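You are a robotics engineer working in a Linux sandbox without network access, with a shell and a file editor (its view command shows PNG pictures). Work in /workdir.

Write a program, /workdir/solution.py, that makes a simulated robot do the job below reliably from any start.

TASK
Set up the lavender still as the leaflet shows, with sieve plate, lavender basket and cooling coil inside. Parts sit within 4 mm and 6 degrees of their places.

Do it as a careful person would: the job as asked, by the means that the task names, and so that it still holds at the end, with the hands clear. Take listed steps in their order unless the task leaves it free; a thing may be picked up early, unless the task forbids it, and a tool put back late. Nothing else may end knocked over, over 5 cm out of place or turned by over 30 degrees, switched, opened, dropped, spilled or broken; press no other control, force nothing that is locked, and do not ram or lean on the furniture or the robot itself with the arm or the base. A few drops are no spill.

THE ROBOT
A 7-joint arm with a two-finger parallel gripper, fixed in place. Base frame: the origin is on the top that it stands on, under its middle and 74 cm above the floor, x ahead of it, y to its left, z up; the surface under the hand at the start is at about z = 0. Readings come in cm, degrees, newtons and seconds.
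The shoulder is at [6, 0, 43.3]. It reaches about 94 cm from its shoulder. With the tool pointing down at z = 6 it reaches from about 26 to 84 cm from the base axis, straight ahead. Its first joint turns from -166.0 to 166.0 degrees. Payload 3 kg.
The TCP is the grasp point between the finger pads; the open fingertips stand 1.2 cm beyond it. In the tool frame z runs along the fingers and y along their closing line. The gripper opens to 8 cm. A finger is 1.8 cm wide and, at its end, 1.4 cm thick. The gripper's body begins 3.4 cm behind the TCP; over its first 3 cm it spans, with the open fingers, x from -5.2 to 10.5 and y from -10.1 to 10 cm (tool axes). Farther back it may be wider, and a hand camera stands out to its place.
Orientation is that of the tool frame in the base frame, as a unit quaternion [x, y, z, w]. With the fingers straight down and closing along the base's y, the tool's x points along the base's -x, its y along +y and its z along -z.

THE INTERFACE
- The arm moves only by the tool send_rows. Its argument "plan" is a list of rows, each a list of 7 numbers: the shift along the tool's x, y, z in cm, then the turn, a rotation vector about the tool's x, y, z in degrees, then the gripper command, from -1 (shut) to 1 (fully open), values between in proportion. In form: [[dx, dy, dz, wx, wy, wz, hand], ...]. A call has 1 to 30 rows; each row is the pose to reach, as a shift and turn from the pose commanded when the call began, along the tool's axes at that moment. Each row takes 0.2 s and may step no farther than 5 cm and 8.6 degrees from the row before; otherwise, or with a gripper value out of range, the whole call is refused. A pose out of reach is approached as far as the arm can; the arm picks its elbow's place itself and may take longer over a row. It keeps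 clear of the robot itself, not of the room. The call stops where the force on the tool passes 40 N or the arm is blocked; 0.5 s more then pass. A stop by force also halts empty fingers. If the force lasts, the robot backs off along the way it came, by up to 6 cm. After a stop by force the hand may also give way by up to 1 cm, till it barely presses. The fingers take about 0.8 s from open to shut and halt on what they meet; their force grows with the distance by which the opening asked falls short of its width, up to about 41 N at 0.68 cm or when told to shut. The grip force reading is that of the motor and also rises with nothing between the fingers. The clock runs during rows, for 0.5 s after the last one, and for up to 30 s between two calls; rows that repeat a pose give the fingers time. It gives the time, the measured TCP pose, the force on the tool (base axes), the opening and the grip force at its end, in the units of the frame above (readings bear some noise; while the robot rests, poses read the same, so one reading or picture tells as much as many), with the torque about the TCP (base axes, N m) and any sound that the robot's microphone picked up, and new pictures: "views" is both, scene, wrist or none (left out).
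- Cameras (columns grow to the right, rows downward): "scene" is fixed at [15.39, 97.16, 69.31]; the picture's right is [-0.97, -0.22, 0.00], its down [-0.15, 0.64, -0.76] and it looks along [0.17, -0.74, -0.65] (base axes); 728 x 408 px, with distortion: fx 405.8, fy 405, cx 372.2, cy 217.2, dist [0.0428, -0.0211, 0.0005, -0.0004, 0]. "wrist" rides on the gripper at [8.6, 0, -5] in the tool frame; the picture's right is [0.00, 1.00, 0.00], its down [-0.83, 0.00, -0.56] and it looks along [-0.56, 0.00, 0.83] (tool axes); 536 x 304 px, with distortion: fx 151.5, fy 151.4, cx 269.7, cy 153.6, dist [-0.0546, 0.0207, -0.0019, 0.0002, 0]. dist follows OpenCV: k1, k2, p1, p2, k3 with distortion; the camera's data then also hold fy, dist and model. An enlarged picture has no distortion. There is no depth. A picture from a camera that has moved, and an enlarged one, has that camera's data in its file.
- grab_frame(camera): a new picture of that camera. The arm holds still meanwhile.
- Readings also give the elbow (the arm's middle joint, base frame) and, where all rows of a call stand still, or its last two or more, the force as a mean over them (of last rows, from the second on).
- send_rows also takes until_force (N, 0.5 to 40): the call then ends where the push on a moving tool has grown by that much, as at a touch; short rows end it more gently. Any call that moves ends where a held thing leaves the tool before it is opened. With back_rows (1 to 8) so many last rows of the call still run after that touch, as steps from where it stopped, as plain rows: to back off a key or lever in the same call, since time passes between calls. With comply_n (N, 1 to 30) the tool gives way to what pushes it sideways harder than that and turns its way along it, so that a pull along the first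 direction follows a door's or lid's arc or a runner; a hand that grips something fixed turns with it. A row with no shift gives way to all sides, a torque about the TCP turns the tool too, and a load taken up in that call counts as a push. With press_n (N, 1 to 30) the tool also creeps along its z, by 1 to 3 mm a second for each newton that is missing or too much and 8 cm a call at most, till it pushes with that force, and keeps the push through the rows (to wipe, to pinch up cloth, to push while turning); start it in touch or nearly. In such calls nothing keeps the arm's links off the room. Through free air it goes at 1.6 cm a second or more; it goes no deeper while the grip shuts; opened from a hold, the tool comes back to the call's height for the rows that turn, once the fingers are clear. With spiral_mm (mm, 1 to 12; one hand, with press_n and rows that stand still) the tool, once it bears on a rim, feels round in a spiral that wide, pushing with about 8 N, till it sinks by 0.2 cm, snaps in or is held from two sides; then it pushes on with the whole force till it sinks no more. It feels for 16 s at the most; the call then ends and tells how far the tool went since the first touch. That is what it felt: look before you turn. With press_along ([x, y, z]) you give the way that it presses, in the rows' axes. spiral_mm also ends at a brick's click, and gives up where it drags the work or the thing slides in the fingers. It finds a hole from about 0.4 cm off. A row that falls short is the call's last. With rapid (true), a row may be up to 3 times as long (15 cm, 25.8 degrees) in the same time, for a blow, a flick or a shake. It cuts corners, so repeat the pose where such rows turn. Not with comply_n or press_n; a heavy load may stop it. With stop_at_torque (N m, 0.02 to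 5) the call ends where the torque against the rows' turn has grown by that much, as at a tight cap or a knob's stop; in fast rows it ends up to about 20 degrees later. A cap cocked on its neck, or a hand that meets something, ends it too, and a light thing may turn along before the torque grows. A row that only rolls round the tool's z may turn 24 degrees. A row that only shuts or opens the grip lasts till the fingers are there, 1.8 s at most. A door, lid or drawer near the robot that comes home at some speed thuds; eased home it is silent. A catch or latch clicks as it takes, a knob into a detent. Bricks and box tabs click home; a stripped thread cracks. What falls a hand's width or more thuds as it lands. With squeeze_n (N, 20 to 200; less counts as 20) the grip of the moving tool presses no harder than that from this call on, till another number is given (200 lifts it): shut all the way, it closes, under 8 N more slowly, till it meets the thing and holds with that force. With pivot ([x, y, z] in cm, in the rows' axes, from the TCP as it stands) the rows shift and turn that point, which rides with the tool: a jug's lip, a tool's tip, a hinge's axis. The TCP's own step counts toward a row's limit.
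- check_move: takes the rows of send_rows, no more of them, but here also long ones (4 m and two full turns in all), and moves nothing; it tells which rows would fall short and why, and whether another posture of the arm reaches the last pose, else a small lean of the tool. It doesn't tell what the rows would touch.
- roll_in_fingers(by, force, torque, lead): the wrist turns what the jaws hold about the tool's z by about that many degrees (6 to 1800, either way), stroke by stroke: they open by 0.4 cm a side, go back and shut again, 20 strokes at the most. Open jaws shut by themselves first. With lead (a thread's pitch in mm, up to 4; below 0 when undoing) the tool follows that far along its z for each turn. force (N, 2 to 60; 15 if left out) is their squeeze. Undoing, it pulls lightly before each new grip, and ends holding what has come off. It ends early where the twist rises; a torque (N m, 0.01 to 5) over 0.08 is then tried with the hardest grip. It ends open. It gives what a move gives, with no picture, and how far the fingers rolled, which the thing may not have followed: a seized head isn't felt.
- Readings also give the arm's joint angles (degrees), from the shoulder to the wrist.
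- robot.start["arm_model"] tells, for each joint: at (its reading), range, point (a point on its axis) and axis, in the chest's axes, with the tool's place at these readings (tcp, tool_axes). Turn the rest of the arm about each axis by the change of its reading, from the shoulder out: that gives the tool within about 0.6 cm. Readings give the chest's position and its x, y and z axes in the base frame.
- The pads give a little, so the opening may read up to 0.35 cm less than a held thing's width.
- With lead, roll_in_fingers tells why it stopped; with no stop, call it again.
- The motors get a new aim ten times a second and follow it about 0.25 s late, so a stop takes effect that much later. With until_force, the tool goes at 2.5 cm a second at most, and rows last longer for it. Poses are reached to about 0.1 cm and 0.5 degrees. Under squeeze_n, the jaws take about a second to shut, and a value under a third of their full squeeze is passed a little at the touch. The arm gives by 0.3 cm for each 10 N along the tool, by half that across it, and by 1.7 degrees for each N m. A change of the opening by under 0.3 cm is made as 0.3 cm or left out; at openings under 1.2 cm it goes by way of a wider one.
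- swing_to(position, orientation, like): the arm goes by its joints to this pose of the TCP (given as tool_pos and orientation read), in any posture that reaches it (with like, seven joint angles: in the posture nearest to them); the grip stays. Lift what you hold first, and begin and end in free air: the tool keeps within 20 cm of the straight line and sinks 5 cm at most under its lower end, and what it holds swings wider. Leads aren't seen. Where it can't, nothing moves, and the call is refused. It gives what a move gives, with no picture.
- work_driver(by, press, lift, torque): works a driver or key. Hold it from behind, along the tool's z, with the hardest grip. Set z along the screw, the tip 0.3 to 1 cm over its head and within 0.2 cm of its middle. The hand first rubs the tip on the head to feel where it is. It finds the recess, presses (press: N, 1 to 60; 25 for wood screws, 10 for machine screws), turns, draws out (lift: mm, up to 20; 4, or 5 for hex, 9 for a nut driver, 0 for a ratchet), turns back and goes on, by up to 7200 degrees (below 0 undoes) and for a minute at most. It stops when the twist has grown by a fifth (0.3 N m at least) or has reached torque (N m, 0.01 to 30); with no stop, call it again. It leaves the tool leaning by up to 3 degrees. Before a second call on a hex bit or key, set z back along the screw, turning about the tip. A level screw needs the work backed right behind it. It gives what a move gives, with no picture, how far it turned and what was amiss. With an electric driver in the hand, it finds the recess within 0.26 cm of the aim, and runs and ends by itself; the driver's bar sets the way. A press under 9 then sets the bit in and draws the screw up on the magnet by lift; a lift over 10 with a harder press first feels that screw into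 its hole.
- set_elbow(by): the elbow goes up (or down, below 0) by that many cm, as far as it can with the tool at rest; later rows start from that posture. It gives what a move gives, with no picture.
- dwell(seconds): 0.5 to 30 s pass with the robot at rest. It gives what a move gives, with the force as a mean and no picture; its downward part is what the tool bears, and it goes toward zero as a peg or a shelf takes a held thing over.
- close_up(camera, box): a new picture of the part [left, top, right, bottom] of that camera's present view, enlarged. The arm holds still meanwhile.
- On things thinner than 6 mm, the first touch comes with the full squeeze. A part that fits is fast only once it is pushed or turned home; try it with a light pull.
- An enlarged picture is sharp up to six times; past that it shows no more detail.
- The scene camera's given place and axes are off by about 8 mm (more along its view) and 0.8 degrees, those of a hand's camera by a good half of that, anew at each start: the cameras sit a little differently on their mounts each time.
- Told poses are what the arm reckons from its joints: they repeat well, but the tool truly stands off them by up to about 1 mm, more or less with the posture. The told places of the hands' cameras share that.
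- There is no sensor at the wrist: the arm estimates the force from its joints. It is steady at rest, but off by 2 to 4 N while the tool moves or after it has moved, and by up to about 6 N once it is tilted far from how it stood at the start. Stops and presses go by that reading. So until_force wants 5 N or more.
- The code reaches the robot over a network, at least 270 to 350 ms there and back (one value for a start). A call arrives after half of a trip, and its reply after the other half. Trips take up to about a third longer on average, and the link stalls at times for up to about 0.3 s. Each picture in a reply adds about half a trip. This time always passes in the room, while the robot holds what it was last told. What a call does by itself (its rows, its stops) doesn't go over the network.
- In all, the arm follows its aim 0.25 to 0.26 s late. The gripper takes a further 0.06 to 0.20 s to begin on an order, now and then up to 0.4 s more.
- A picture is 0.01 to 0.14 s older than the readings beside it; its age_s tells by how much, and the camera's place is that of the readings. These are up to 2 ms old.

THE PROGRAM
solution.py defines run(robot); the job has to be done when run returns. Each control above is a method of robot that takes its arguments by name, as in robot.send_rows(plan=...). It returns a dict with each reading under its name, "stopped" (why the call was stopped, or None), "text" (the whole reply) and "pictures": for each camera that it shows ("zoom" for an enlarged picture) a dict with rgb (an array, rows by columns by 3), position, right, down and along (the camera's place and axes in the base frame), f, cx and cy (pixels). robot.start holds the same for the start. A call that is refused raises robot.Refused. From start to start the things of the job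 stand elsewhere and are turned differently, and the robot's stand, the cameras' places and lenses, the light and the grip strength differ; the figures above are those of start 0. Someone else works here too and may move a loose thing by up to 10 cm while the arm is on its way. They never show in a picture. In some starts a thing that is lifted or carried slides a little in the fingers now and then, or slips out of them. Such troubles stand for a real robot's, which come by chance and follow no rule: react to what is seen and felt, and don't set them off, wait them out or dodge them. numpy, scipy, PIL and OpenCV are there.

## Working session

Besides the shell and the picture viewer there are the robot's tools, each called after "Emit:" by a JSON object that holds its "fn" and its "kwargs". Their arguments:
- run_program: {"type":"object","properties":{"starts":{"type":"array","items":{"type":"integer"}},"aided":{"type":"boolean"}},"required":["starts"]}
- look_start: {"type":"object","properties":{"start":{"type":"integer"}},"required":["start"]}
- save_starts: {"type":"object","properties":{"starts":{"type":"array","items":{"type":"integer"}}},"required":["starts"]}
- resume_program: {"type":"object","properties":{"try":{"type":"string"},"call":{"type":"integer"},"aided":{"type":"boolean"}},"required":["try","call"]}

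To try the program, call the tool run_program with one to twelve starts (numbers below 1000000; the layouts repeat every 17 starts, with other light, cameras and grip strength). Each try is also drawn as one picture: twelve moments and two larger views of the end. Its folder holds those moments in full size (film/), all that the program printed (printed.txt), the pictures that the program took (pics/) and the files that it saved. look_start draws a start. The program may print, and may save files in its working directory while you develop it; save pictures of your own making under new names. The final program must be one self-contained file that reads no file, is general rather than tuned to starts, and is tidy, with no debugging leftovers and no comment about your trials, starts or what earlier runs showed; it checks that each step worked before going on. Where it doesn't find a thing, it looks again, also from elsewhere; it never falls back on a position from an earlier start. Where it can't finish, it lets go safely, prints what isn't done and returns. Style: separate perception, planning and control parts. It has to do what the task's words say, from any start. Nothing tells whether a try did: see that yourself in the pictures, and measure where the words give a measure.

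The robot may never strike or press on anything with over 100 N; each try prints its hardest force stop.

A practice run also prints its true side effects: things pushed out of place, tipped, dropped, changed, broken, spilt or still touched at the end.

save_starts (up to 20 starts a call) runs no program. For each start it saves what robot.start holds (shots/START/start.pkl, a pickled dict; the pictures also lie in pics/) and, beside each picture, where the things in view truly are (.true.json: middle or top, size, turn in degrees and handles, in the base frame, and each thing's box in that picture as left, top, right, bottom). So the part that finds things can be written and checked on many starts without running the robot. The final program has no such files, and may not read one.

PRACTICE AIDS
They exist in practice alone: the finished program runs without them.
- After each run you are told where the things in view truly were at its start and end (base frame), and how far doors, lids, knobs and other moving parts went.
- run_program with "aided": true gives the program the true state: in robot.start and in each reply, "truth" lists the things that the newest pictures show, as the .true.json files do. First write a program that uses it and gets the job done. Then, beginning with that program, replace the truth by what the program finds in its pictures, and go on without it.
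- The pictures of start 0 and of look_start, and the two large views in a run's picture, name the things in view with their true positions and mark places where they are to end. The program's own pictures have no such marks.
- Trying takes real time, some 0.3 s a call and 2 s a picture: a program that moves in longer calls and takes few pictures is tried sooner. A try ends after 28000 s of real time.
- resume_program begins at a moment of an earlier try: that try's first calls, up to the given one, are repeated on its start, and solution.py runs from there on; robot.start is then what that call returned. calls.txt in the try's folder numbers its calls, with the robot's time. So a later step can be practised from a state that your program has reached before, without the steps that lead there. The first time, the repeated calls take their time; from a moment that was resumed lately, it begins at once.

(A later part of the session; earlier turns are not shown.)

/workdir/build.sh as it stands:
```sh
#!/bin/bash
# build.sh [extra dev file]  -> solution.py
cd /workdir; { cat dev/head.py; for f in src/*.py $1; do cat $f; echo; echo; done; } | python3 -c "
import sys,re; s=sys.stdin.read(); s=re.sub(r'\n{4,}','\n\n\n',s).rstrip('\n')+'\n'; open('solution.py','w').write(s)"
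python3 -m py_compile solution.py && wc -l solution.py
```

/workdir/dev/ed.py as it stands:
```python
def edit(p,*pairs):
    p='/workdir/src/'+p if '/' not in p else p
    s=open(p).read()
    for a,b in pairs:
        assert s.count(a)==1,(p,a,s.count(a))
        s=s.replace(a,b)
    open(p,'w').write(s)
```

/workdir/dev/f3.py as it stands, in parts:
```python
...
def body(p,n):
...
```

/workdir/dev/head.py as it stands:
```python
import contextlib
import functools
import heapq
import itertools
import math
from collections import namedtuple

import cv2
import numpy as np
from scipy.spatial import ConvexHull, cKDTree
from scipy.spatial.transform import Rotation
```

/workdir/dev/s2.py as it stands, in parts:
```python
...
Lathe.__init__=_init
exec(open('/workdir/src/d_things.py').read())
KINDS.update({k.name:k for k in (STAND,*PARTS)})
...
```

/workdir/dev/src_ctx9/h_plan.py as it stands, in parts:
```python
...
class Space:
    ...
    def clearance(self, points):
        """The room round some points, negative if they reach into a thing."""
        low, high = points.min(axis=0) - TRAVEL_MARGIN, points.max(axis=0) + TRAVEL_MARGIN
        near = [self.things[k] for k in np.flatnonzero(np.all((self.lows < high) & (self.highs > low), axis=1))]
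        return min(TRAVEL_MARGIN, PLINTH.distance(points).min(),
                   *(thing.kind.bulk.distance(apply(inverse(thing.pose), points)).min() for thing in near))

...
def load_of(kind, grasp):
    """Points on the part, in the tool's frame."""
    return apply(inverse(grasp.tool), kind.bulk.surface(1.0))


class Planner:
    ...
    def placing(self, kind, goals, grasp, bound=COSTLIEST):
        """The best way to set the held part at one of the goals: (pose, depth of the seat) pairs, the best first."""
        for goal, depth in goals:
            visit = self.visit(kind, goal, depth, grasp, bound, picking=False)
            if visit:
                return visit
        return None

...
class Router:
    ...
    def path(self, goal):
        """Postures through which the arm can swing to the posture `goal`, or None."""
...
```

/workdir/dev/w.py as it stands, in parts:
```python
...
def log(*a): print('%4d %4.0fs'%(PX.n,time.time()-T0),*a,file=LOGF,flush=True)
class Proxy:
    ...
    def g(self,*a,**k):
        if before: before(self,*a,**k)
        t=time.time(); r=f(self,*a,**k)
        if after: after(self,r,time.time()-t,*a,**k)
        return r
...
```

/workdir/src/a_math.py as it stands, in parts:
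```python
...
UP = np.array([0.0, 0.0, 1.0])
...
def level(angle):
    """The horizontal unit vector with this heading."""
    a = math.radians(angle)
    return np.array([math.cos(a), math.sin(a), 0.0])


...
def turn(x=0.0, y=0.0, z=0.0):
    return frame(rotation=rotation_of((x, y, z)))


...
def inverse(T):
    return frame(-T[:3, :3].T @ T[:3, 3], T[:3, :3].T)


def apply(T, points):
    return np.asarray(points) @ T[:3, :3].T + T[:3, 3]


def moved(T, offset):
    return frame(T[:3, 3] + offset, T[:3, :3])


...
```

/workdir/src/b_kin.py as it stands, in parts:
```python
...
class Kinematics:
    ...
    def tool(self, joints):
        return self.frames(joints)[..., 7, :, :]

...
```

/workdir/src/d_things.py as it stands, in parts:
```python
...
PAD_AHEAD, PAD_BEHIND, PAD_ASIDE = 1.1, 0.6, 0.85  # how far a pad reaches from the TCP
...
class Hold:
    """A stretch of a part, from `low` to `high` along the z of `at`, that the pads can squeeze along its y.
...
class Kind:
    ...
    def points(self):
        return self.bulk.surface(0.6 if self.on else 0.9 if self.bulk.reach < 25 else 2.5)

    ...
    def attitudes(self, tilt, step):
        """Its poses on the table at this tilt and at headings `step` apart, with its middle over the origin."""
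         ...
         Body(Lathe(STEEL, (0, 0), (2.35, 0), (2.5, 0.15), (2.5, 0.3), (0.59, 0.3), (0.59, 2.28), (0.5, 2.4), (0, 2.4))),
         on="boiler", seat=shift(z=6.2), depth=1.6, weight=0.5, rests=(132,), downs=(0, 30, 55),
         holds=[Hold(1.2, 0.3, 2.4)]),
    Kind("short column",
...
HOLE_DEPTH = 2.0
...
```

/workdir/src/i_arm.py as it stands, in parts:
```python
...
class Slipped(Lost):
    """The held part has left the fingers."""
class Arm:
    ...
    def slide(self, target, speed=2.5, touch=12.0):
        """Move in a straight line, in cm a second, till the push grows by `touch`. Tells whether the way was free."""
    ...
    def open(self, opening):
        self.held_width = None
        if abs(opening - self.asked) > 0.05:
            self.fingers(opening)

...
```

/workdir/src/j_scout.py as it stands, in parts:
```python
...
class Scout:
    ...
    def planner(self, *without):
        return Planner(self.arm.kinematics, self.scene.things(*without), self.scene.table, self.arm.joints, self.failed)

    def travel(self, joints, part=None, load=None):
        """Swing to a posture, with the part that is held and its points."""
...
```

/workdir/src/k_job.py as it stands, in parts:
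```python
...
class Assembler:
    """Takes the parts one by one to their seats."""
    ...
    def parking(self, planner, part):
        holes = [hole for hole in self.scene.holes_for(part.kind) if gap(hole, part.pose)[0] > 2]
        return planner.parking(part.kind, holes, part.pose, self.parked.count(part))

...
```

```bash
cd /workdir/dev && python3 - <<'E'
from ed import edit
edit('h_plan.py',
('''    for hold, tilt, back in itertools.product(kind.holds, tilts, (0.0, 0.4, 0.75)):
        if hold.blind[0] < tilt < hold.blind[1] or back and not (fallen and hold.width < 2.0 and 30 <= abs(tilt) <= 150):
            continue
        cosine, sine = np.abs(level(tilt)[:2]) + 1e-9
''','''    for hold, tilt, back in itertools.product(kind.holds, tilts, (0.0, 0.4, 0.7, 0.95) if fallen else (0.0,)):
        cosine, sine = np.abs(level(tilt)[:2]) + 1e-9
        beyond = (PAD_AHEAD - back) * sine + PAD_ASIDE * cosine  # how far the pads reach past the middle of the piece
        if hold.blind[0] < tilt < hold.blind[1] or back and (hold.width > 2.0 or sine < 0.45 or beyond < 0.6):
            continue
'''))
edit('d_things.py',('''downs=(0, 30, 55),
         holds=[Hold(1.2, 0.3, 2.4)]''','''downs=(0, 30, 55, 132),
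         holds=[Hold(1.2, 0.3, 2.4), Hold(5.0, 0.0, 0.3, cost=3)]'''))
E
cat > /tmp/j.sh <<'E'
cd /workdir/dev; for a in "$@"; do OMP_NUM_THREADS=1 python3 p4.py $a $((a+7)) neck plate; done
E
(timeout 570 bash /tmp/j.sh 5 0 8 12 15 > /tmp/a.txt 2>&1 & timeout 570 bash /tmp/j.sh 14 3 6 11 16 > /tmp/b.txt 2>&1; wait; cat /tmp/a.txt /tmp/b.txt)
```

```text
ok  5 plate 132 [43. 11.] nudge | park55 c24 g11 t42>35 | seat c8 g0 t8>8 39s
ok  5 neck 90 [ 43. -31.] park90 c10 g8 t8>8 | seat c12 g9 t30>60 7s
ok  5 neck -90 [ 15. -47.] park90 c16 g9 t20>20 | seat c19 g9 t30>60 6s
ok  0 plate 132 [15. 30.] park55 c24 g11 t42>35 | seat c9 g2 t40>40 19s
ok  0 neck 90 [ 48. -10.] park90 c18 g11 t15>15 | seat c15 g9 t30>60 7s
BAD 0 neck -90 [44. -1.] park90 c11 g8 t0>0 | park90 c21 g8 t8>8 | park90 c34 g8 t0>0 | park90 c46 g8 t0>0 | park90 c57 g8 t0>0 | park90 c70 g8 t0>0 57s
ok  8 plate 132 [59.  7.] park132 c25 g6 t2>2 | park55 c25 g11 t42>35 | seat c9 g2 t40>40 56s
ok  8 neck 90 [ 29. -41.] park90 c11 g9 t20>20 | seat c10 g8 t0>90 6s
ok  8 neck -90 [ 41. -22.] park90 c15 g8 t0>0 | park90 c21 g8 t0>0 | seat c31 g16 t40>50 39s
ok  12 plate 132 [40. 38.] park132 c26 g6 t2>2 | park55 c24 g11 t42>35 | seat c7 g0 t0>0 43s
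ok  12 neck 90 [40. 14.] park90 c18 g9 t20>20 | seat c10 g8 t0>90 7s
ok  12 neck -90 [36.  4.] park90 c13 g9 t20>20 | seat c15 g8 t0>90 7s
BAD 15 plate 132 [16. 14.] NOWAY 23s
ok  15 neck 90 [44.  7.] park90 c9 g8 t0>0 | seat c12 g9 t30>60 9s
ok  15 neck -90 [ 53. -11.] park90 c11 g8 t8>8 | park90 c21 g8 t0>0 | park0 c13 g8 t15>75 | seat c6 g2 t21>21 34s
BAD 14 plate 132 [13. 27.] NOWAY 32s
ok  14 neck 90 [51.  7.] park90 c9 g8 t0>0 | seat c12 g8 t0>90 7s
BAD 14 neck -90 [47.  5.] park90 c9 g8 t0>0 | park90 c21 g8 t0>0 | park90 c34 g8 t0>0 | park90 c45 g8 t0>0 | park90 c57 g8 t0>0 | park90 c69 g8 t0>0 60s
ok  3 plate 132 [33. 49.] park55 c24 g11 t42>35 | seat c9 g2 t40>40 25s
ok  3 neck 90 [43. 18.] seat c10 g8 t0>90 6s
BAD 3 neck -90 [15. 13.] NOWAY 23s
ok  6 plate 132 [15. 46.] park132 c33 g11 t19>19 | park55 c24 g11 t42>35 | seat c9 g2 t40>40 48s
ok  6 neck 90 [ 28. -20.] park90 c12 g8 t8>8 | seat c13 g9 t30>60 20s
ok  6 neck -90 [50. -0.] park90 c9 g8 t0>0 | park90 c21 g8 t0>0 | park0 c15 g9 t30>60 | seat c6 g5 t22>22 30s
ok  11 plate 132 [15. 29.] park132 c26 g7 t18>18 | park55 c26 g11 t42>35 | seat c9 g2 t40>40 54s
ok  11 neck 90 [ 29. -23.] park90 c10 g8 t0>0 | seat c14 g8 t15>75 9s
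ok  11 neck -90 [ 42. -11.] park90 c13 g9 t20>20 | park90 c21 g8 t0>0 | park0 c17 g8 t15>75 | seat c7 g4 t8>8 34s
ok  16 plate 132 [27.  7.] park132 c27 g7 t18>18 | park55 c25 g14 t42>35 | seat c9 g2 t40>40 68s
BAD 16 neck 90 [  5. -27.] park90 c11 g8 t8>8 | park90 c22 g8 t0>0 | park90 c33 g8 t0>0 | park90 c46 g8 t0>0 | park90 c58 g8 t0>0 | park90 c69 g8 t0>0 70s
ok  16 neck -90 [ 27. -47.] park90 c11 g9 t20>20 | seat c11 g7 t0>90 3s
```

```bash
cd /workdir/dev && python3 - <<'E'
from ed import edit
edit('h_plan.py',
('(0.0, 0.4, 0.7, 0.95)','(0.0, 0.4, 0.75, 0.95)'),('beyond < 0.6)','beyond < 0.55)'),
('''        goals = [Goal(hole, HOLE_DEPTH) for hole in holes]
''','''        goals = [Goal(hole, HOLE_DEPTH) for hole in holes]
        if not kind.round:
            jutting = kind.points[np.hypot(*kind.points[:, :2].T) > 5]
            poses = [hole @ turn(z=a) for hole in holes for a in range(30, 360, 30)]
            goals += [Goal(pose, HOLE_DEPTH, 4.0) for pose in poses if self.space.clearance(apply(pose, jutting)) > 0.5]
'''))
E
cat > /tmp/j.sh <<'E'
cd /workdir/dev; for a in "$@"; do OMP_NUM_THREADS=1 python3 p4.py $a $((a+7)) neck; done
E
(timeout 570 bash /tmp/j.sh 0 16 8 2 > /tmp/a.txt 2>&1 & timeout 570 bash /tmp/j.sh 14 15 11 7 > /tmp/b.txt 2>&1; wait; cat /tmp/a.txt /tmp/b.txt)
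```

```text
ok  0 neck 90 [ 48. -10.] park90 c18 g11 t15>15 | seat c16 g9 t30>60 7s
ok  0 neck -90 [44. -1.] park90 c11 g8 t0>0 | park90 c21 g8 t8>8 | park0 c17 g8 t0>90 | seat c6 g2 t21>21 29s
ok  16 neck 90 [  5. -27.] park90 c11 g8 t8>8 | park0 c18 g9 t15>75 | seat c8 g6 t50>50 39s
ok  16 neck -90 [ 27. -47.] park90 c12 g9 t20>20 | seat c11 g7 t0>90 3s
ok  8 neck 90 [ 29. -41.] park90 c12 g9 t20>20 | seat c10 g8 t0>90 6s
ok  8 neck -90 [ 41. -22.] park90 c15 g8 t0>0 | park90 c21 g8 t0>0 | seat c31 g16 t40>50 44s
ok  2 neck 90 [46. 15.] park90 c9 g8 t0>0 | seat c11 g7 t0>90 11s
ok  2 neck -90 [47.  8.] park90 c9 g8 t0>0 | park90 c21 g8 t0>0 | seat c14 g8 t0>90 9s
ok  14 neck 90 [51.  7.] park90 c9 g8 t0>0 | seat c12 g8 t0>90 7s
ok  14 neck -90 [47.  5.] park90 c9 g8 t0>0 | park90 c21 g8 t0>0 | park0 c18 g8 t0>90 | seat c6 g4 t0>0 31s
ok  15 neck 90 [44.  7.] park90 c9 g8 t0>0 | seat c12 g9 t30>60 10s
ok  15 neck -90 [ 53. -11.] park90 c11 g8 t8>8 | park90 c21 g8 t0>0 | park0 c15 g8 t0>90 | seat c5 g1 t17>17 32s
ok  11 neck 90 [ 29. -23.] park90 c10 g8 t0>0 | seat c19 g7 t0>90 9s
ok  11 neck -90 [ 42. -11.] park90 c13 g9 t20>20 | park90 c21 g8 t0>0 | park0 c18 g9 t15>75 | seat c7 g4 t8>8 36s
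ok  7 neck 90 [ 32. -39.] park90 c11 g8 t0>0 | seat c12 g9 t30>60 7s
ok  7 neck -90 [ 21. -33.] park90 c12 g8 t0>0 | park90 c21 g8 t0>0 | park90 c34 g8 t0>0 | park0 c12 g7 t0>90 | seat c6 g4 t8>8 26s
```

```bash
cd /workdir/dev && cat >> w.py <<'E'
# practice only: let parts topple, to exercise the recovery
TOPPLE=globals().get('TOPPLE',{}); _place=Assembler.place; _done=set()
def place(self,part):
    import zlib
    rng=np.random.default_rng(zlib.crc32((os.path.basename(os.getcwd())+part.name).encode()))
    if part.name not in _done and rng.uniform()<next((p for n,p in TOPPLE.items() if n in part.name),0):
        _done.add(part.name); P=self.scout.planner(part); k=part.kind; part.pose=self.arm.tool@inverse(self.grasp.tool)
        spots=[apply(g.pose,k.body.middle)*(1,1,0) for g in P.parking(k,[],part.pose,0)][::6][:2]
        for tilt in (rng.choice([60,80,100]),60,40,20):
            goals=[Goal(moved(p,s+UP*h),0.0) for h in (1,4,8) for s in spots for p in rng.permutation(k.attitudes(tilt*rng.choice([-1,1]),60))]
            v=P.placing(k,goals,self.grasp,12)
            if v:
                self.scout.travel(v.joints,part,load_of(k,self.grasp)); self.arm.slide(v.pose@self.grasp.tool,5,10.0)
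                log('!! TOPPLE',part.name,tilt,v.pose[:3,3]); self.arm.open(min(self.grasp.width+3,8)); self.way_out=[moved(self.arm.tool,v.route.empty)]
                raise Slipped('toppled')
    return _place(self,part)
Assembler.place=place
E
echo "TOPPLE={'burner':.25,'boiler':.2,'sieve':.4,'column':.1,'basket':.25,'dome':.15,'flask':.4,'funnel':.5,'cooler':.15,'coil':.5,'swan':.9,'thermo':.9}" > cfg.py; cd ..; ./build.sh dev/w.py
```

```text
2588 solution.py
```

Emit:
{"fn": "run_program", "kwargs": {"starts": [119,121,123,125,128,131], "aided": true}}

```text
start 119: the program ran to its end; ended at 1429 s after 781 calls; force stops 0; side effects: none; picture: runs/031_start119/film.png
truly, at the start (base frame, cm): still stand middle [27.9, 8.0, 6.7], turned -90.0 degrees; spirit burner middle [-1.6, 23.7, 2.3], turned -3.0 degrees; large ring middle [20.7, 41.6, 0.5], turned -174.0 degrees; boiler middle [42.7, 33.8, 3.9], turned -86.0 degrees; sieve plate middle [5.4, 42.4, 1.2], turned -5.0 degrees; short column middle [44.2, 43.8, 3.8], turned -85.0 degrees; lavender basket middle [35.8, 50.3, 3.6], turned 66.0 degrees; onion dome middle [14.1, 60.2, 3.5], turned 1.0 degrees; blue flask middle [33.5, -42.3, 2.6], turned 170.0 degrees; funnel middle [42.6, 2.4, 1.8], turned -73.0 degrees; small ring middle [22.7, -19.1, 0.5], turned -57.0 degrees; tall cooler middle [19.5, -31.3, 5.0], turned -117.0 degrees; cooling coil middle [51.7, -10.7, 2.3], turned 77.0 degrees; swan neck middle [42.0, -22.0, 5.7], turned -90.0 degrees; thermometer middle [47.5, -24.9, 1.4], turned -130.0 degrees; leaflet middle [59.8, 43.6, 13.3], turned -91.0 degrees
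truly, at the end (base frame, cm): still stand middle [27.9, 8.0, 6.7], turned -90.0 degrees; spirit burner middle [28.0, 15.0, 4.5], turned -72.0 degrees; large ring middle [28.6, 15.0, 8.5], turned -90.0 degrees; boiler middle [27.9, 14.9, 12.0], turned -166.0 degrees; short column middle [27.9, 14.9, 18.6], turned -85.0 degrees; onion dome middle [27.9, 14.9, 24.8], turned -48.0 degrees; blue flask middle [28.0, -1.0, 4.8], turned -130.0 degrees; small ring middle [28.6, -1.0, 12.5], turned -90.0 degrees; tall cooler middle [28.0, -1.1, 17.1], turned -45.0 degrees; cooling coil middle [28.0, -1.1, 17.5], turned -163.0 degrees; swan neck middle [27.9, 6.9, 28.2], turned -89.0 degrees; thermometer middle [27.9, 14.9, 33.1], turned -91.0 degrees
lavender basket: toppled
blue flask: toppled
small ring: it is not under the hand
cooling coil: it had to be put down tilted, and may have settled otherwise
cooling coil: it is not clearly seen in its seat
swan neck: toppled
thermometer: toppled
thermometer: the hand's way is blocked
The still is set up.

start 121: the program ran to its end; ended at 2137 s after 1046 calls; force stops 1, the hardest at 40 N; side effects: still gauge on the floor; terrace phial was pushed out of place; picture: runs/031_start121/film.png
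truly, at the start (base frame, cm): still stand middle [26.4, 23.7, 6.7], turned -92.0 degrees; spirit burner middle [2.9, 28.0, 2.3], turned 158.0 degrees; large ring middle [30.8, 52.9, 0.5], turned 106.0 degrees; boiler middle [50.2, 20.5, 3.9], turned -116.0 degrees; sieve plate middle [17.7, 63.4, 1.2], turned -79.0 degrees; short column middle [35.5, 65.7, 3.8], turned -37.0 degrees; lavender basket middle [43.2, 40.6, 3.6], turned 58.0 degrees; onion dome middle [6.1, 63.5, 3.5], turned -104.0 degrees; blue flask middle [14.3, -14.6, 2.6], turned -143.0 degrees; funnel middle [29.8, -18.2, 1.4], turned 114.0 degrees; small ring middle [19.9, -2.7, 0.5], turned -90.0 degrees; tall cooler middle [33.0, -28.8, 5.0], turned 170.0 degrees; cooling coil middle [44.7, 5.8, 2.3], turned -47.0 degrees; swan neck middle [42.0, -12.0, 5.7], turned -90.0 degrees; leaflet middle [61.1, 56.0, 13.3], turned -93.0 degrees
truly, at the end (base frame, cm): still stand middle [26.4, 23.7, 6.7], turned -92.0 degrees; spirit burner middle [26.7, 30.7, 4.5], turned 66.0 degrees; large ring middle [26.3, 30.1, 8.5], turned 148.0 degrees; boiler middle [26.7, 30.7, 12.0], turned -88.0 degrees; short column middle [26.8, 30.7, 18.6], turned -19.0 degrees; onion dome middle [26.8, 30.6, 24.8], turned 88.0 degrees; blue flask middle [26.0, 14.8, 4.8], turned -39.0 degrees; funnel middle [26.1, 14.9, 7.8], turned -80.0 degrees; small ring middle [26.7, 14.7, 12.5], turned -92.0 degrees; tall cooler middle [26.1, 14.8, 17.1], turned -102.0 degrees; cooling coil middle [26.1, 14.7, 17.5], turned -98.0 degrees; swan neck middle [26.5, 22.6, 28.2], turned -92.0 degrees; oil phial middle [61.4, 17.9, 4.0], turned -82.0 degrees; oil phial middle [67.5, 12.5, 4.0], turned -104.0 degrees; oil phial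 middle [64.5, 6.0, 4.0], turned -70.0 degrees; lavender plant middle [63.7, -15.5, 15.9], turned -90.0 degrees
large ring: it is not under the hand
short column: toppled
lavender basket: toppled
onion dome: it has left the fingers
onion dome: it had to be put down tilted, and may have settled otherwise
blue flask: toppled
blue flask: it had to be put down tilted, and may have settled otherwise
funnel: toppled
funnel: the hand's way is blocked
funnel: the hand's way is blocked
funnel: it had to be put down tilted, and may have settled otherwise
cooling coil: it had to be put down tilted, and may have settled otherwise
cooling coil: it is not clearly seen in its seat
swan neck: toppled
thermometer: toppled
thermometer: there is no way to get at it
thermometer: there is no place to put it
thermometer: there is no place to put it
thermometer: there is no place to put it
thermometer: there is no place to put it
thermometer: there is no place to put it
thermometer: there is no place to put it
thermometer: there is no place to put it
thermometer: there is no place to put it
thermometer: there is no place to put it
thermometer: there is no place to put it
thermometer: there is no place to put it
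thermometer: there is no place to put it
thermometer: there is no place to put it
thermometer: there is no place to put it
thermometer: there is no place to put it
Stopped: the thermometer could not be seated.
Not in place: thermometer.

start 123: the program ran to its end; ended at 636 s after 387 calls; force stops 0; side effects: none; picture: runs/031_start123/film.png
truly, at the start (base frame, cm): still stand middle [41.0, -5.7, 6.7], turned 169.0 degrees; spirit burner middle [16.1, 31.6, 2.3], turned -142.0 degrees; large ring middle [23.4, 18.0, 0.5], turned -87.0 degrees; boiler middle [41.6, 19.3, 3.9], turned -75.0 degrees; sieve plate middle [21.3, 53.4, 1.2], turned 36.0 degrees; short column middle [40.2, 36.1, 3.8], turned 30.0 degrees; lavender basket middle [26.3, 30.5, 3.6], turned -95.0 degrees; onion dome middle [37.6, 53.2, 3.5], turned 164.0 degrees; blue flask middle [13.4, -50.8, 2.6], turned 78.0 degrees; funnel middle [26.2, -40.6, 1.8], turned 127.0 degrees; small ring middle [16.5, -26.8, 0.5], turned -55.0 degrees; tall cooler middle [31.2, -50.1, 5.0], turned 36.0 degrees; cooling coil middle [35.0, -25.0, 7.0], turned -90.0 degrees; swan neck middle [42.0, -32.0, 5.7], turned -90.0 degrees; thermometer middle [47.0, -30.2, 1.4], turned -88.0 degrees; parts board middle [38.5, -32.0, 2.9], turned -90.0 degrees
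truly, at the end (base frame, cm): still stand middle [41.0, -5.7, 6.7], turned 169.0 degrees; spirit burner middle [47.9, -7.1, 4.5], turned 90.0 degrees; large ring middle [47.7, -7.7, 8.5], turned 169.0 degrees; boiler middle [47.9, -7.1, 12.0], turned -113.0 degrees; short column middle [47.9, -7.0, 18.6], turned -21.0 degrees; onion dome middle [47.9, -7.0, 24.8], turned 93.0 degrees; blue flask middle [-0.5, -55.4, 2.2], turned 106.0 degrees; funnel middle [26.2, -40.6, 1.8], turned 127.0 degrees; small ring middle [16.5, -26.8, 0.5], turned -55.0 degrees; tall cooler middle [31.2, -50.1, 5.0], turned 36.0 degrees; swan neck middle [42.0, -32.0, 5.7], turned -90.0 degrees; thermometer middle [47.0, -30.2, 1.4], turned -88.0 degrees
short column: it is not under the hand
blue flask: it has left the fingers
Stopped: the blue flask is not to be seen.
Not in place: blue flask, funnel, small ring, tall cooler, cooling coil, swan neck, thermometer.

start 125: the program ran to its end; ended at 1657 s after 904 calls; force stops 0; side effects: none; picture: runs/031_start125/film.png
truly, at the start (base frame, cm): still stand middle [26.3, 7.7, 6.7], turned -88.0 degrees; spirit burner middle [3.7, 31.7, 2.3], turned -6.0 degrees; large ring middle [22.3, 34.4, 0.5], turned 4.0 degrees; boiler middle [40.6, 33.7, 3.9], turned 167.0 degrees; sieve plate middle [34.3, 44.2, 1.2], turned 6.0 degrees; short column middle [34.6, 60.7, 3.8], turned 77.0 degrees; lavender basket middle [21.1, 47.9, 3.6], turned 75.0 degrees; onion dome middle [20.6, 61.4, 3.5], turned -135.0 degrees; blue flask middle [15.5, -14.5, 2.6], turned -69.0 degrees; funnel middle [49.7, -10.2, 1.8], turned 27.0 degrees; small ring middle [25.7, -21.4, 0.5], turned -86.0 degrees; tall cooler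 middle [14.4, -27.9, 5.0], turned -65.0 degrees; cooling coil middle [47.5, 12.4, 2.3], turned -46.0 degrees; swan neck middle [42.1, -26.7, 5.7], turned -89.0 degrees; thermometer middle [48.7, -29.8, 1.4], turned 155.0 degrees; oil phial middle [66.5, 8.0, 4.0], turned -84.0 degrees
truly, at the end (base frame, cm): still stand middle [26.3, 7.7, 6.7], turned -88.0 degrees; spirit burner middle [26.1, 14.8, 4.5], turned -64.0 degrees; large ring middle [25.7, 15.3, 8.5], turned 32.0 degrees; boiler middle [26.1, 14.7, 12.0], turned 109.0 degrees; short column middle [26.1, 14.7, 18.6], turned 99.0 degrees; onion dome middle [26.1, 14.7, 24.8], turned -141.0 degrees; blue flask middle [26.6, -1.3, 4.8], turned 36.0 degrees; funnel middle [26.6, -1.3, 7.8], turned -148.0 degrees; small ring middle [27.3, -1.2, 12.5], turned -88.0 degrees; tall cooler middle [26.7, -1.3, 17.1], turned 36.0 degrees; cooling coil middle [26.7, -1.3, 17.5], turned -118.0 degrees; swan neck middle [48.4, 8.0, 1.0], turned -66.0 degrees; oil phial middle [66.5, 8.0, 4.0], turned -84.0 degrees; oil phial middle [64.5, -4.0, 4.0], turned -70.0 degrees; oil phial middle [67.5, 2.5, 4.0], turned -104.0 degrees; parts board middle [37.8, -26.6, 2.9], turned -94.0 degrees
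lavender basket: toppled
onion dome: toppled
onion dome: it had to be put down tilted, and may have settled otherwise
blue flask: toppled
blue flask: it had to be put down tilted, and may have settled otherwise
funnel: toppled
funnel: the hand's way is blocked
funnel: a swing was refused: it found no way there; nothing moved
funnel: the hand's way is blocked
small ring: a swing was refused: it found no way there; nothing moved
cooling coil: toppled
cooling coil: the hand's way is blocked
cooling coil: it is not clearly seen in its seat
swan neck: toppled
swan neck: there is no free way for the arm
swan neck: there is no place to put it
swan neck: there is no place to put it
swan neck: there is no place to put it
swan neck: there is no place to put it
swan neck: there is no place to put it
swan neck: there is no place to put it
swan neck: there is no place to put it
swan neck: there is no place to put it
swan neck: there is no place to put it
swan neck: there is no place to put it
swan neck: there is no place to put it
swan neck: there is no place to put it
swan neck: there is no place to put it
swan neck: there is no place to put it
swan neck: there is no place to put it
swan neck: there is no place to put it
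Stopped: the swan neck could not be seated.
Not in place: swan neck, thermometer.

start 128: the program ran to its end; ended at 1805 s after 879 calls; force stops 0; side effects: none; picture: runs/031_start128/film.png
truly, at the start (base frame, cm): still stand middle [27.1, -12.3, 6.7], turned -137.0 degrees; large ring middle [46.2, 4.8, 0.5], turned -135.0 degrees; boiler middle [56.1, -3.5, 3.9], turned -135.0 degrees; sieve plate middle [25.5, 24.8, 1.2], turned -143.0 degrees; short column middle [54.1, 32.2, 3.8], turned -87.0 degrees; lavender basket middle [37.3, 11.4, 3.6], turned 141.0 degrees; onion dome middle [68.8, 6.0, 3.5], turned 127.0 degrees; small ring middle [1.1, -26.3, 0.5], turned -135.0 degrees; tall cooler middle [-11.0, -33.0, 5.0], turned -168.0 degrees; cooling coil middle [35.9, -32.6, 2.3], turned -112.0 degrees; swan neck middle [14.2, -45.3, 5.7], turned -135.0 degrees; leaflet middle [72.7, -12.8, 13.3], turned -135.0 degrees
truly, at the end (base frame, cm): still stand middle [27.1, -12.3, 6.7], turned -137.0 degrees; spirit burner middle [32.3, -7.6, 4.5], turned 119.0 degrees; large ring middle [32.4, -6.8, 8.5], turned -17.0 degrees; boiler middle [32.2, -7.4, 12.0], turned 148.0 degrees; short column middle [32.1, -7.4, 18.6], turned -124.0 degrees; onion dome middle [32.1, -7.4, 24.8], turned 100.0 degrees; small ring middle [21.0, -19.0, 12.5], turned -137.0 degrees; tall cooler middle [20.5, -18.6, 17.1], turned -124.0 degrees; swan neck middle [26.3, -13.0, 28.2], turned -136.0 degrees; thermometer middle [56.3, 5.6, 1.7], turned -40.0 degrees; leaflet middle [72.7, -12.8, 13.3], turned -135.0 degrees
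funnel: toppled
cooling coil: it is not clearly seen in its seat
swan neck: toppled
swan neck: it has moved in the fingers, or its seat has
swan neck: it had to be put down tilted, and may have settled otherwise
thermometer: toppled
thermometer: things keep moving
thermometer: it is not where it was
thermometer: it has moved in the fingers, or its seat has
thermometer: it has moved in the fingers, or its seat has
thermometer: there is no place to put it
thermometer: it has moved in the fingers, or its seat has
thermometer: it has moved in the fingers, or its seat has
thermometer: it had to be put down tilted, and may have settled otherwise
thermometer: it has moved in the fingers, or its seat has
thermometer: it has moved in the fingers, or its seat has
thermometer: it had to be put down tilted, and may have settled otherwise
thermometer: there is no way to get at it
thermometer: there is no way to get at it
thermometer: there is no way to get at it
thermometer: there is no way to get at it
thermometer: there is no way to get at it
Stopped: the thermometer could not be seated.
Not in place: thermometer.

start 131: the program ran to its end; ended at 1397 s after 746 calls; force stops 0; side effects: none; picture: runs/031_start131/film.png
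truly, at the start (base frame, cm): still stand middle [27.6, 25.3, 6.7], turned -91.0 degrees; spirit burner middle [12.7, 40.3, 2.3], turned 157.0 degrees; large ring middle [19.0, 53.2, 0.5], turned -106.0 degrees; boiler middle [41.0, 53.2, 3.9], turned -46.0 degrees; sieve plate middle [43.4, 41.1, 1.2], turned 173.0 degrees; short column middle [41.3, 65.6, 3.8], turned 93.0 degrees; lavender basket middle [14.0, 68.8, 3.6], turned -129.0 degrees; onion dome middle [30.6, 69.8, 3.5], turned 155.0 degrees; blue flask middle [24.4, -23.1, 2.6], turned 45.0 degrees; funnel middle [43.9, 18.7, 1.8], turned 5.0 degrees; small ring middle [23.9, 0.2, 0.5], turned -73.0 degrees; tall cooler middle [40.0, -23.9, 5.0], turned 49.0 degrees; cooling coil middle [49.4, -0.3, 2.3], turned 4.0 degrees; swan neck middle [42.0, -7.0, 5.7], turned -90.0 degrees; thermometer middle [54.8, 22.3, 1.4], turned 128.0 degrees; oil phial middle [66.5, 23.0, 4.0], turned -84.0 degrees
truly, at the end (base frame, cm): still stand middle [27.6, 25.3, 6.7], turned -91.0 degrees; large ring middle [27.4, 31.8, 8.5], turned 149.0 degrees; boiler middle [27.7, 32.4, 12.0], turned -48.0 degrees; short column middle [27.7, 32.4, 18.6], turned 92.0 degrees; onion dome middle [27.7, 32.4, 24.8], turned 134.0 degrees; blue flask middle [27.4, 16.3, 4.8], turned -27.0 degrees; small ring middle [28.1, 16.3, 12.5], turned -91.0 degrees; tall cooler middle [27.4, 16.4, 17.1], turned 167.0 degrees; cooling coil middle [27.4, 16.4, 17.5], turned -81.0 degrees; swan neck middle [27.5, 24.4, 28.2], turned -91.0 degrees; thermometer middle [27.6, 32.4, 33.1], turned -91.0 degrees
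lavender basket: toppled
funnel: toppled
cooling coil: it had to be pushed to where the hand has room
cooling coil: it had to be pushed to where the hand has room
cooling coil: toppled
cooling coil: it is not clearly seen in its seat
swan neck: toppled
swan neck: it had to be put down tilted, and may have settled otherwise
thermometer: toppled
The still is set up.
```

```bash
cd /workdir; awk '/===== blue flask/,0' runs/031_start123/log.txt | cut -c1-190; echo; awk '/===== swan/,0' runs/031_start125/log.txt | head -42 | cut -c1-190
```

```text
 264  395s ===== blue flask
 264  397s  plan blue flask c7.1(0.6 6.1) grasp [0.   0.   4.61] w 2.3 tilts 8 8 open 4.3 3.5 depth 0.0 0.7 2s
 269  402s     refit blue flask s0.53 err[-0.02 -0.07  0.  ] tilt 0.0/0
 272  404s     refit blue flask s0.49 err[-0.01 -0.1   0.  ] tilt 0.0/0
 278  409s   stop swing_to the held thing left the tool; the commanded pose is now the  [-0.7, 3.2, 0.8] [13.44, -51.0, 16.26]
 279  410s !! blue flask: it has left the fingers
 279  410s  FIND blue flask
 288  420s   EXAMINE blue flask False 3 views best 0 [ 13.44 -50.96   2.61] err[13.94  4.44  0.41] tilt 0.2/90 3s
 290  423s   posture off [ 8.16 -0.07 -8.18  0.13  0.15 -0.06 -0.2 ]
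 296  429s   GUESSES blue flask 25.0 [('0.36', [-0.0, -55.0, 2.0])] 1s
 304  443s   EXAMINE blue flask False 3 views best 42 [ -0.48 -55.49   2.19] err[ 0.02 -0.09 -0.01] tilt 89.7/90 7s
 333  469s   GUESSES blue flask 88.0 [('0.36', [-0.0, -56.0, 2.0]), ('0.10', [57.0, 67.0, 2.0]), ('0.07', [43.0, 67.0, 2.0])] 4s
 346  487s   EXAMINE blue flask False 3 views best 41 [ -0.49 -55.52   2.2 ] err[ 0.01 -0.12 -0.  ] tilt 89.6/90 7s
 375  513s   GUESSES blue flask 88.0 [('0.23', [1.0, -54.0, 3.0]), ('0.10', [55.0, 67.0, 2.0]), ('0.07', [35.0, 71.0, 2.0])] 4s
 386  530s   EXAMINE blue flask False 3 views best 41 [  0.59 -53.99   2.6 ] err[1.09 1.41 0.4 ] tilt 180.0/90 6s
 387  533s !! Stopped: the blue flask is not to be seen.
 387  533s !! Not in place: blue flask, funnel, small ring, tall cooler, cooling coil, swan neck, thermometer.

 824 1488s ===== swan neck
 824 1494s  plan swan neck c10.9(1.2 7.9) grasp [ 7.   -0.03  7.47] w 1.28 tilts 33 33 open 3.2800000000000002 2.48 depth 2.0 1.4 6s
 829 1500s   MOVED thermometer from [ 48.52 -29.59   1.4 ] to [ 48.39 -29.89   1.4 ]
 830 1501s     refit swan neck s0.40 err[-0.2  -0.14 -0.05] tilt 0.0/0 yaw0.2
 833 1504s     refit swan neck s0.52 err[-0.18 -0.12 -0.05] tilt 0.0/0 yaw0.2
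 843 1518s !! TOPPLE swan neck 40 [46.34 15.23  1.27]
 844 1518s !! swan neck: toppled
 845 1520s  FIND swan neck
 853 1527s   EXAMINE swan neck True 3 views best 53 [48.42  8.35  0.97] err[ 0.12  0.05 -0.03] tilt 90.7/91 yaw-0.2 2s
 853 1532s  plan swan neck c9.3(0.7 0.5) grasp [7.   0.45 7.6 ] w 1.28 tilts 1 0 open 3.2800000000000002 2.48 depth 0.0 0.0 5s
 858 1539s     refit swan neck s0.50 err[ 0.12  0.09 -0.03] tilt 91.6/91 yaw-0.3
 861 1542s     refit swan neck s0.41 err[0.06 0.07 0.01] tilt 91.4/91 yaw0.4
 868 1547s   held [9, 12, 16, 18, 14] shift [ 0.23 -0.09 -0.13] [ 0.   1.9 -0. ] err[ 0.25  0.33 -0.  ] tilt 91.7/92 yaw8.3 toseat [ 22.63   3.   -19.77] 95.7 w1.31 F [ 2.2  1.6 -2.2]
 868 1547s  PARK swan neck c0.3 [40.08  4.35  1.  ] tilt 2 [ -4.  37.   0. 145.   3.  -3.  -6.]
 868 1550s !! swan neck: there is no free way for the arm
 870 1554s   held [13, 16, 15, 18, 14] shift [ 0.28 -0.13  0.79] [-0.2 13.9 -2.5] err[0.22 0.28 1.18] tilt 91.8/92 yaw5.5 toseat [ 23.17   2.77 -20.24] 98.5 w1.31 F [ 2.2  1.6 -2.2]
 870 1554s !! swan neck: there is no place to put it
 872 1556s   held [17, 20, 20, 24, 20] shift [ 0.19 -0.09  0.75] [ 0.6 16.1 -3.8] err[0.14 0.28 1.21] tilt 92.8/92 yaw3.9 toseat [ 23.35   2.72 -20.41] 99.7 w1.31 F [ 2.2  1.6 -2.2]
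 872 1556s !! swan neck: there is no place to put it
 874 1559s   held [24, 24, 23, 22, 26] shift [ 0.19 -0.09  0.75] [ 0.6 16.1 -3.8] err[0.14 0.28 1.21] tilt 92.8/92 yaw3.9 toseat [ 23.35   2.72 -20.41] 99.7 w1.31 F [ 2.2  1.6 -2.2]
 874 1559s !! swan neck: there is no place to put it
 876 1561s   held [25, 24, 25, 24, 26] shift [ 0.19 -0.09  0.75] [ 0.6 16.1 -3.8] err[0.14 0.28 1.21] tilt 92.8/92 yaw3.9 toseat [ 23.35   2.72 -20.41] 99.7 w1.31 F [ 2.2  1.6 -2.2]
 876 1561s !! swan neck: there is no place to put it
 878 1564s   held [24, 23, 23, 23, 24] shift [ 0.19 -0.09  0.75] [ 0.6 16.1 -3.8] err[0.14 0.28 1.21] tilt 92.8/92 yaw3.9 toseat [ 23.35   2.72 -20.41] 99.7 w1.31 F [ 2.2  1.6 -2.2]
 878 1564s !! swan neck: there is no place to put it
 880 1566s   held [24, 22, 23, 23, 25] shift [ 0.19 -0.09  0.75] [ 0.6 16.1 -3.8] err[0.14 0.28 1.21] tilt 92.8/92 yaw3.9 toseat [ 23.35   2.72 -20.41] 99.7 w1.31 F [ 2.2  1.6 -2.2]
 880 1566s !! swan neck: there is no place to put it
 882 1569s   held [23, 22, 23, 23, 24] shift [ 0.19 -0.09  0.75] [ 0.6 16.1 -3.8] err[0.14 0.28 1.21] tilt 92.8/92 yaw3.9 toseat [ 23.35   2.72 -20.41] 99.7 w1.31 F [ 2.2  1.6 -2.2]
 882 1569s !! swan neck: there is no place to put it
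 884 1571s   held [24, 24, 25, 24, 25] shift [ 0.19 -0.09  0.75] [ 0.6 16.1 -3.8] err[0.14 0.28 1.21] tilt 92.8/92 yaw3.9 toseat [ 23.35   2.72 -20.41] 99.7 w1.31 F [ 2.2  1.6 -2.2]
 884 1571s !! swan neck: there is no place to put it
 886 1573s   held [24, 23, 25, 23, 25] shift [ 0.19 -0.09  0.75] [ 0.6 16.1 -3.8] err[0.14 0.28 1.21] tilt 92.8/92 yaw3.9 toseat [ 23.35   2.72 -20.41] 99.7 w1.31 F [ 2.2  1.6 -2.2]
 886 1574s !! swan neck: there is no place to put it
 888 1576s   held [23, 23, 23, 23, 23] shift [ 0.19 -0.09  0.75] [ 0.6 16.1 -3.8] err[0.14 0.28 1.21] tilt 92.8/92 yaw3.9 toseat [ 23.35   2.72 -20.41] 99.7 w1.31 F [ 2.2  1.6 -2.2]
 888 1576s !! swan neck: there is no place to put it
 890 1579s   held [25, 24, 25, 25, 27] shift [ 0.19 -0.09  0.75] [ 0.6 16.1 -3.8] err[0.14 0.28 1.21] tilt 92.8/92 yaw3.9 toseat [ 23.35   2.72 -20.41] 99.7 w1.31 F [ 2.2  1.6 -2.2]
 890 1579s !! swan neck: there is no place to put it
 892 1581s   held [27, 26, 28, 26, 30] shift [ 0.19 -0.09  0.75] [ 0.6 16.1 -3.8] err[0.14 0.28 1.21] tilt 92.8/92 yaw3.9 toseat [ 23.35   2.72 -20.41] 99.7 w1.31 F [ 2.2  1.6 -2.2]
 892 1581s !! swan neck: there is no place to put it
 894 1584s   held [23, 22, 22, 24, 25] shift [ 0.19 -0.09  0.75] [ 0.6 16.1 -3.8] err[0.14 0.28 1.21] tilt 92.8/92 yaw3.9 toseat [ 23.35   2.72 -20.41] 99.7 w1.31 F [ 2.2  1.6 -2.2]
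 894 1584s !! swan neck: there is no place to put it
 896 1587s   held [23, 23, 25, 23, 25] shift [ 0.19 -0.09  0.75] [ 0.6 16.1 -3.8] err[0.14 0.28 1.21] tilt 92.8/92 yaw3.9 toseat [ 23.35   2.72 -20.41] 99.7 w1.31 F [ 2.2  1.6 -2.2]
```

```bash
cd /workdir && awk '/===== thermo/,0' runs/031_start121/log.txt | grep -v "no place" | (head -22; echo ...; tail -7) | cut -c1-180; echo; awk '/===== thermo/,0' runs/031_start128/log.txt | head -34 | cut -c1-180; cd dev;  OMP_NUM_THREADS=1 python3 vv.py 31:125 swan 861 867 869 873 2>&1 | tail -1
```

```text
 825 1576s ===== thermometer
 825 1584s  plan thermometer c4.2(2.2 1.3) grasp [0.   0.   2.21] w 3.33 tilts 8 8 open 5.33 4.53 depth 0.0 1.5 8s
 832 1592s     refit thermometer s0.73 err[-0.15 -0.01 -0.  ] tilt 0.0/0 yaw-0.8
 835 1596s     refit thermometer s0.66 err[-0.07  0.09 -0.  ] tilt 0.0/0 yaw-1.7
 845 1608s !! TOPPLE thermometer 80 [ 26.12 -27.99   9.38]
 846 1609s !! thermometer: toppled
 847 1610s    heard: thud, thud, thud
 847 1610s  FIND thermometer
 856 1624s   EXAMINE thermometer False 3 views best 30 [ 24.93 -28.66   1.63] - 5s
 865 1641s   GUESSES thermometer 25.0 [('0.40', [29.0, -18.0, 2.0]), ('0.35', [40.0, -24.0, 1.0]), ('0.33', [37.0, -24.0, 2.0])] 7s
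 873 1656s   EXAMINE thermometer False 3 views best 32 [ 29.14 -17.52   1.67] - 5s
 882 1672s   EXAMINE thermometer False 3 views best 36 [ 40.05 -23.71   1.13] - 5s
 890 1686s   EXAMINE thermometer False 3 views best 49 [ 36.71 -23.93   1.67] - 5s
 919 1761s   GUESSES thermometer 88.0 [('0.60', [15.0, 84.0, 1.0]), ('0.58', [10.0, 84.0, 1.0]), ('0.50', [17.0, 38.0, 2.0])] 53s
 927 1783s   EXAMINE thermometer False 3 views best 38 [15.42 84.29  1.14] - 6s
 936 1799s   EXAMINE thermometer False 3 views best 30 [10.47 84.43  1.13] - 5s
 944 1814s   EXAMINE thermometer False 3 views best 44 [17.3  37.6   1.68] - 6s
 946 1818s   posture off [-8.6  -0.21  8.4   0.04  0.6  -0.13 -0.6 ]
 973 1888s   GUESSES thermometer 88.0 [('0.49', [66.0, 19.0, 1.0]), ('0.49', [46.0, -5.0, 4.0]), ('0.43', [46.0, -10.0, 2.0])] 52s
 989 1913s   EXAMINE thermometer True 3 views best 59 [66.27 17.98  1.59] - 1s
 989 1920s  NOPLAN 8s
1001 1933s   EXAMINE thermometer True 3 views best 63 [66.25 17.95  1.59] - 1s
...

 564 1085s ===== thermometer
 564 1088s  plan thermometer c3.6(0.8 1.8) grasp [0.   0.   2.24] w 3.33 tilts 15 15 open 5.33 4.53 depth 0.0 1.5 3s
 568 1092s   posture off [-1.87 -0.    0.61 -0.08 -7.15  0.19  5.7 ]
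 571 1094s     refit thermometer s0.72 err[ 0.06 -0.14 -0.  ] tilt 0.0/0 yaw-0.8
 571 1095s  plan thermometer c3.7(0.2 2.6) grasp [0.   0.   2.21] w 3.33 tilts 8 8 open 5.33 4.53 depth 0.0 1.5 1s
 574 1098s     refit thermometer s0.74 err[ 0.04 -0.07  0.  ] tilt 0.0/0 yaw-1.2
 577 1101s     refit thermometer s0.73 err[ 0.09 -0.12  0.  ] tilt 0.0/0 yaw-0.1
 587 1115s !! TOPPLE thermometer 100 [ -7.79 -36.73  10.11]
 588 1116s !! thermometer: toppled
 589 1117s  FIND thermometer
 598 1131s   EXAMINE thermometer True 3 views best 33 [  0.12 -41.61   1.64] - 6s
 598 1142s  plan thermometer c21.3(0.5 12.5) grasp [0.  0.4 0.4] w 0.6 tilts 4 20 open 2.6 1.7999999999999998 depth 0.0 0.0 11s
 602 1150s     refit thermometer s0.24 -
 602 1152s   GUESSES thermometer 14.0 [('0.49', [-2.0, -54.0, 1.0]), ('0.46', [13.0, -28.0, 1.0]), ('0.42', [17.0, -46.0, 4.0])] 1s
 602 1152s   MOVED thermometer from [  0.12 -41.61   1.64] to [ -2.33 -53.68   1.13]
 602 1152s   FOLLOW thermometer True [ -2.33 -53.68   1.13] - 1s
 602 1152s  plan thermometer c4.5(1.2 0.9) grasp [0.   0.   2.67] w 3.33 tilts 8 40 open 5.33 4.53 depth 0.0 1.5 1s
 607 1158s     refit thermometer s0.12 -
 607 1159s   GUESSES thermometer 14.0 [('0.59', [-3.0, -47.0, 1.0]), ('0.53', [-16.0, -61.0, 1.0]), ('0.48', [-12.0, -65.0, 2.0])] 2s
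 607 1159s   MOVED thermometer from [ -2.33 -53.68   1.13] to [ -2.92 -47.48   1.13]
 607 1159s   FOLLOW thermometer True [ -2.92 -47.48   1.13] - 2s
 607 1160s  plan thermometer c5.6(1.5 1.6) grasp [0.   0.   2.67] w 3.33 tilts 8 40 open 5.33 4.53 depth 0.0 1.5 1s
 611 1164s     refit thermometer s0.14 -
 611 1166s   GUESSES thermometer 14.0 [('0.59', [-0.0, -51.0, 1.0]), ('0.39', [-0.0, -42.0, 2.0]), ('0.36', [4.0, -36.0, 1.0])] 2s
 611 1166s   MOVED thermometer from [ -2.92 -47.48   1.13] to [ -0.33 -50.99   1.13]
 611 1166s   FOLLOW thermometer True [ -0.33 -50.99   1.13] - 2s
 611 1171s  plan thermometer c27.5(5.1 12.7) grasp [0.  0.  3.4] w 3.33 tilts 9 40 open 4.33 4.53 depth 0.0 2.0 5s
 615 1177s     refit thermometer s0.24 -
 615 1178s   GUESSES thermometer 14.0 [('0.46', [-4.0, -42.0, 2.0]), ('0.37', [4.0, -53.0, 1.0]), ('0.32', [3.0, -53.0, 1.0])] 1s
 615 1178s   MOVED thermometer from [ -0.33 -50.99   1.13] to [ -4.07 -41.85   1.67]
 615 1178s   FOLLOW thermometer True [ -4.07 -41.85   1.67] - 1s
 615 1178s !! thermometer: things keep moving
 615 1185s  plan thermometer c20.8(0.3 12.1) grasp [0.  0.4 0.4] w 0.6 tilts 2 20 open 2.6 1.7999999999999998 depth 0.0 0.0 7s
 619 1191s     refit thermometer s0.16 -
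```

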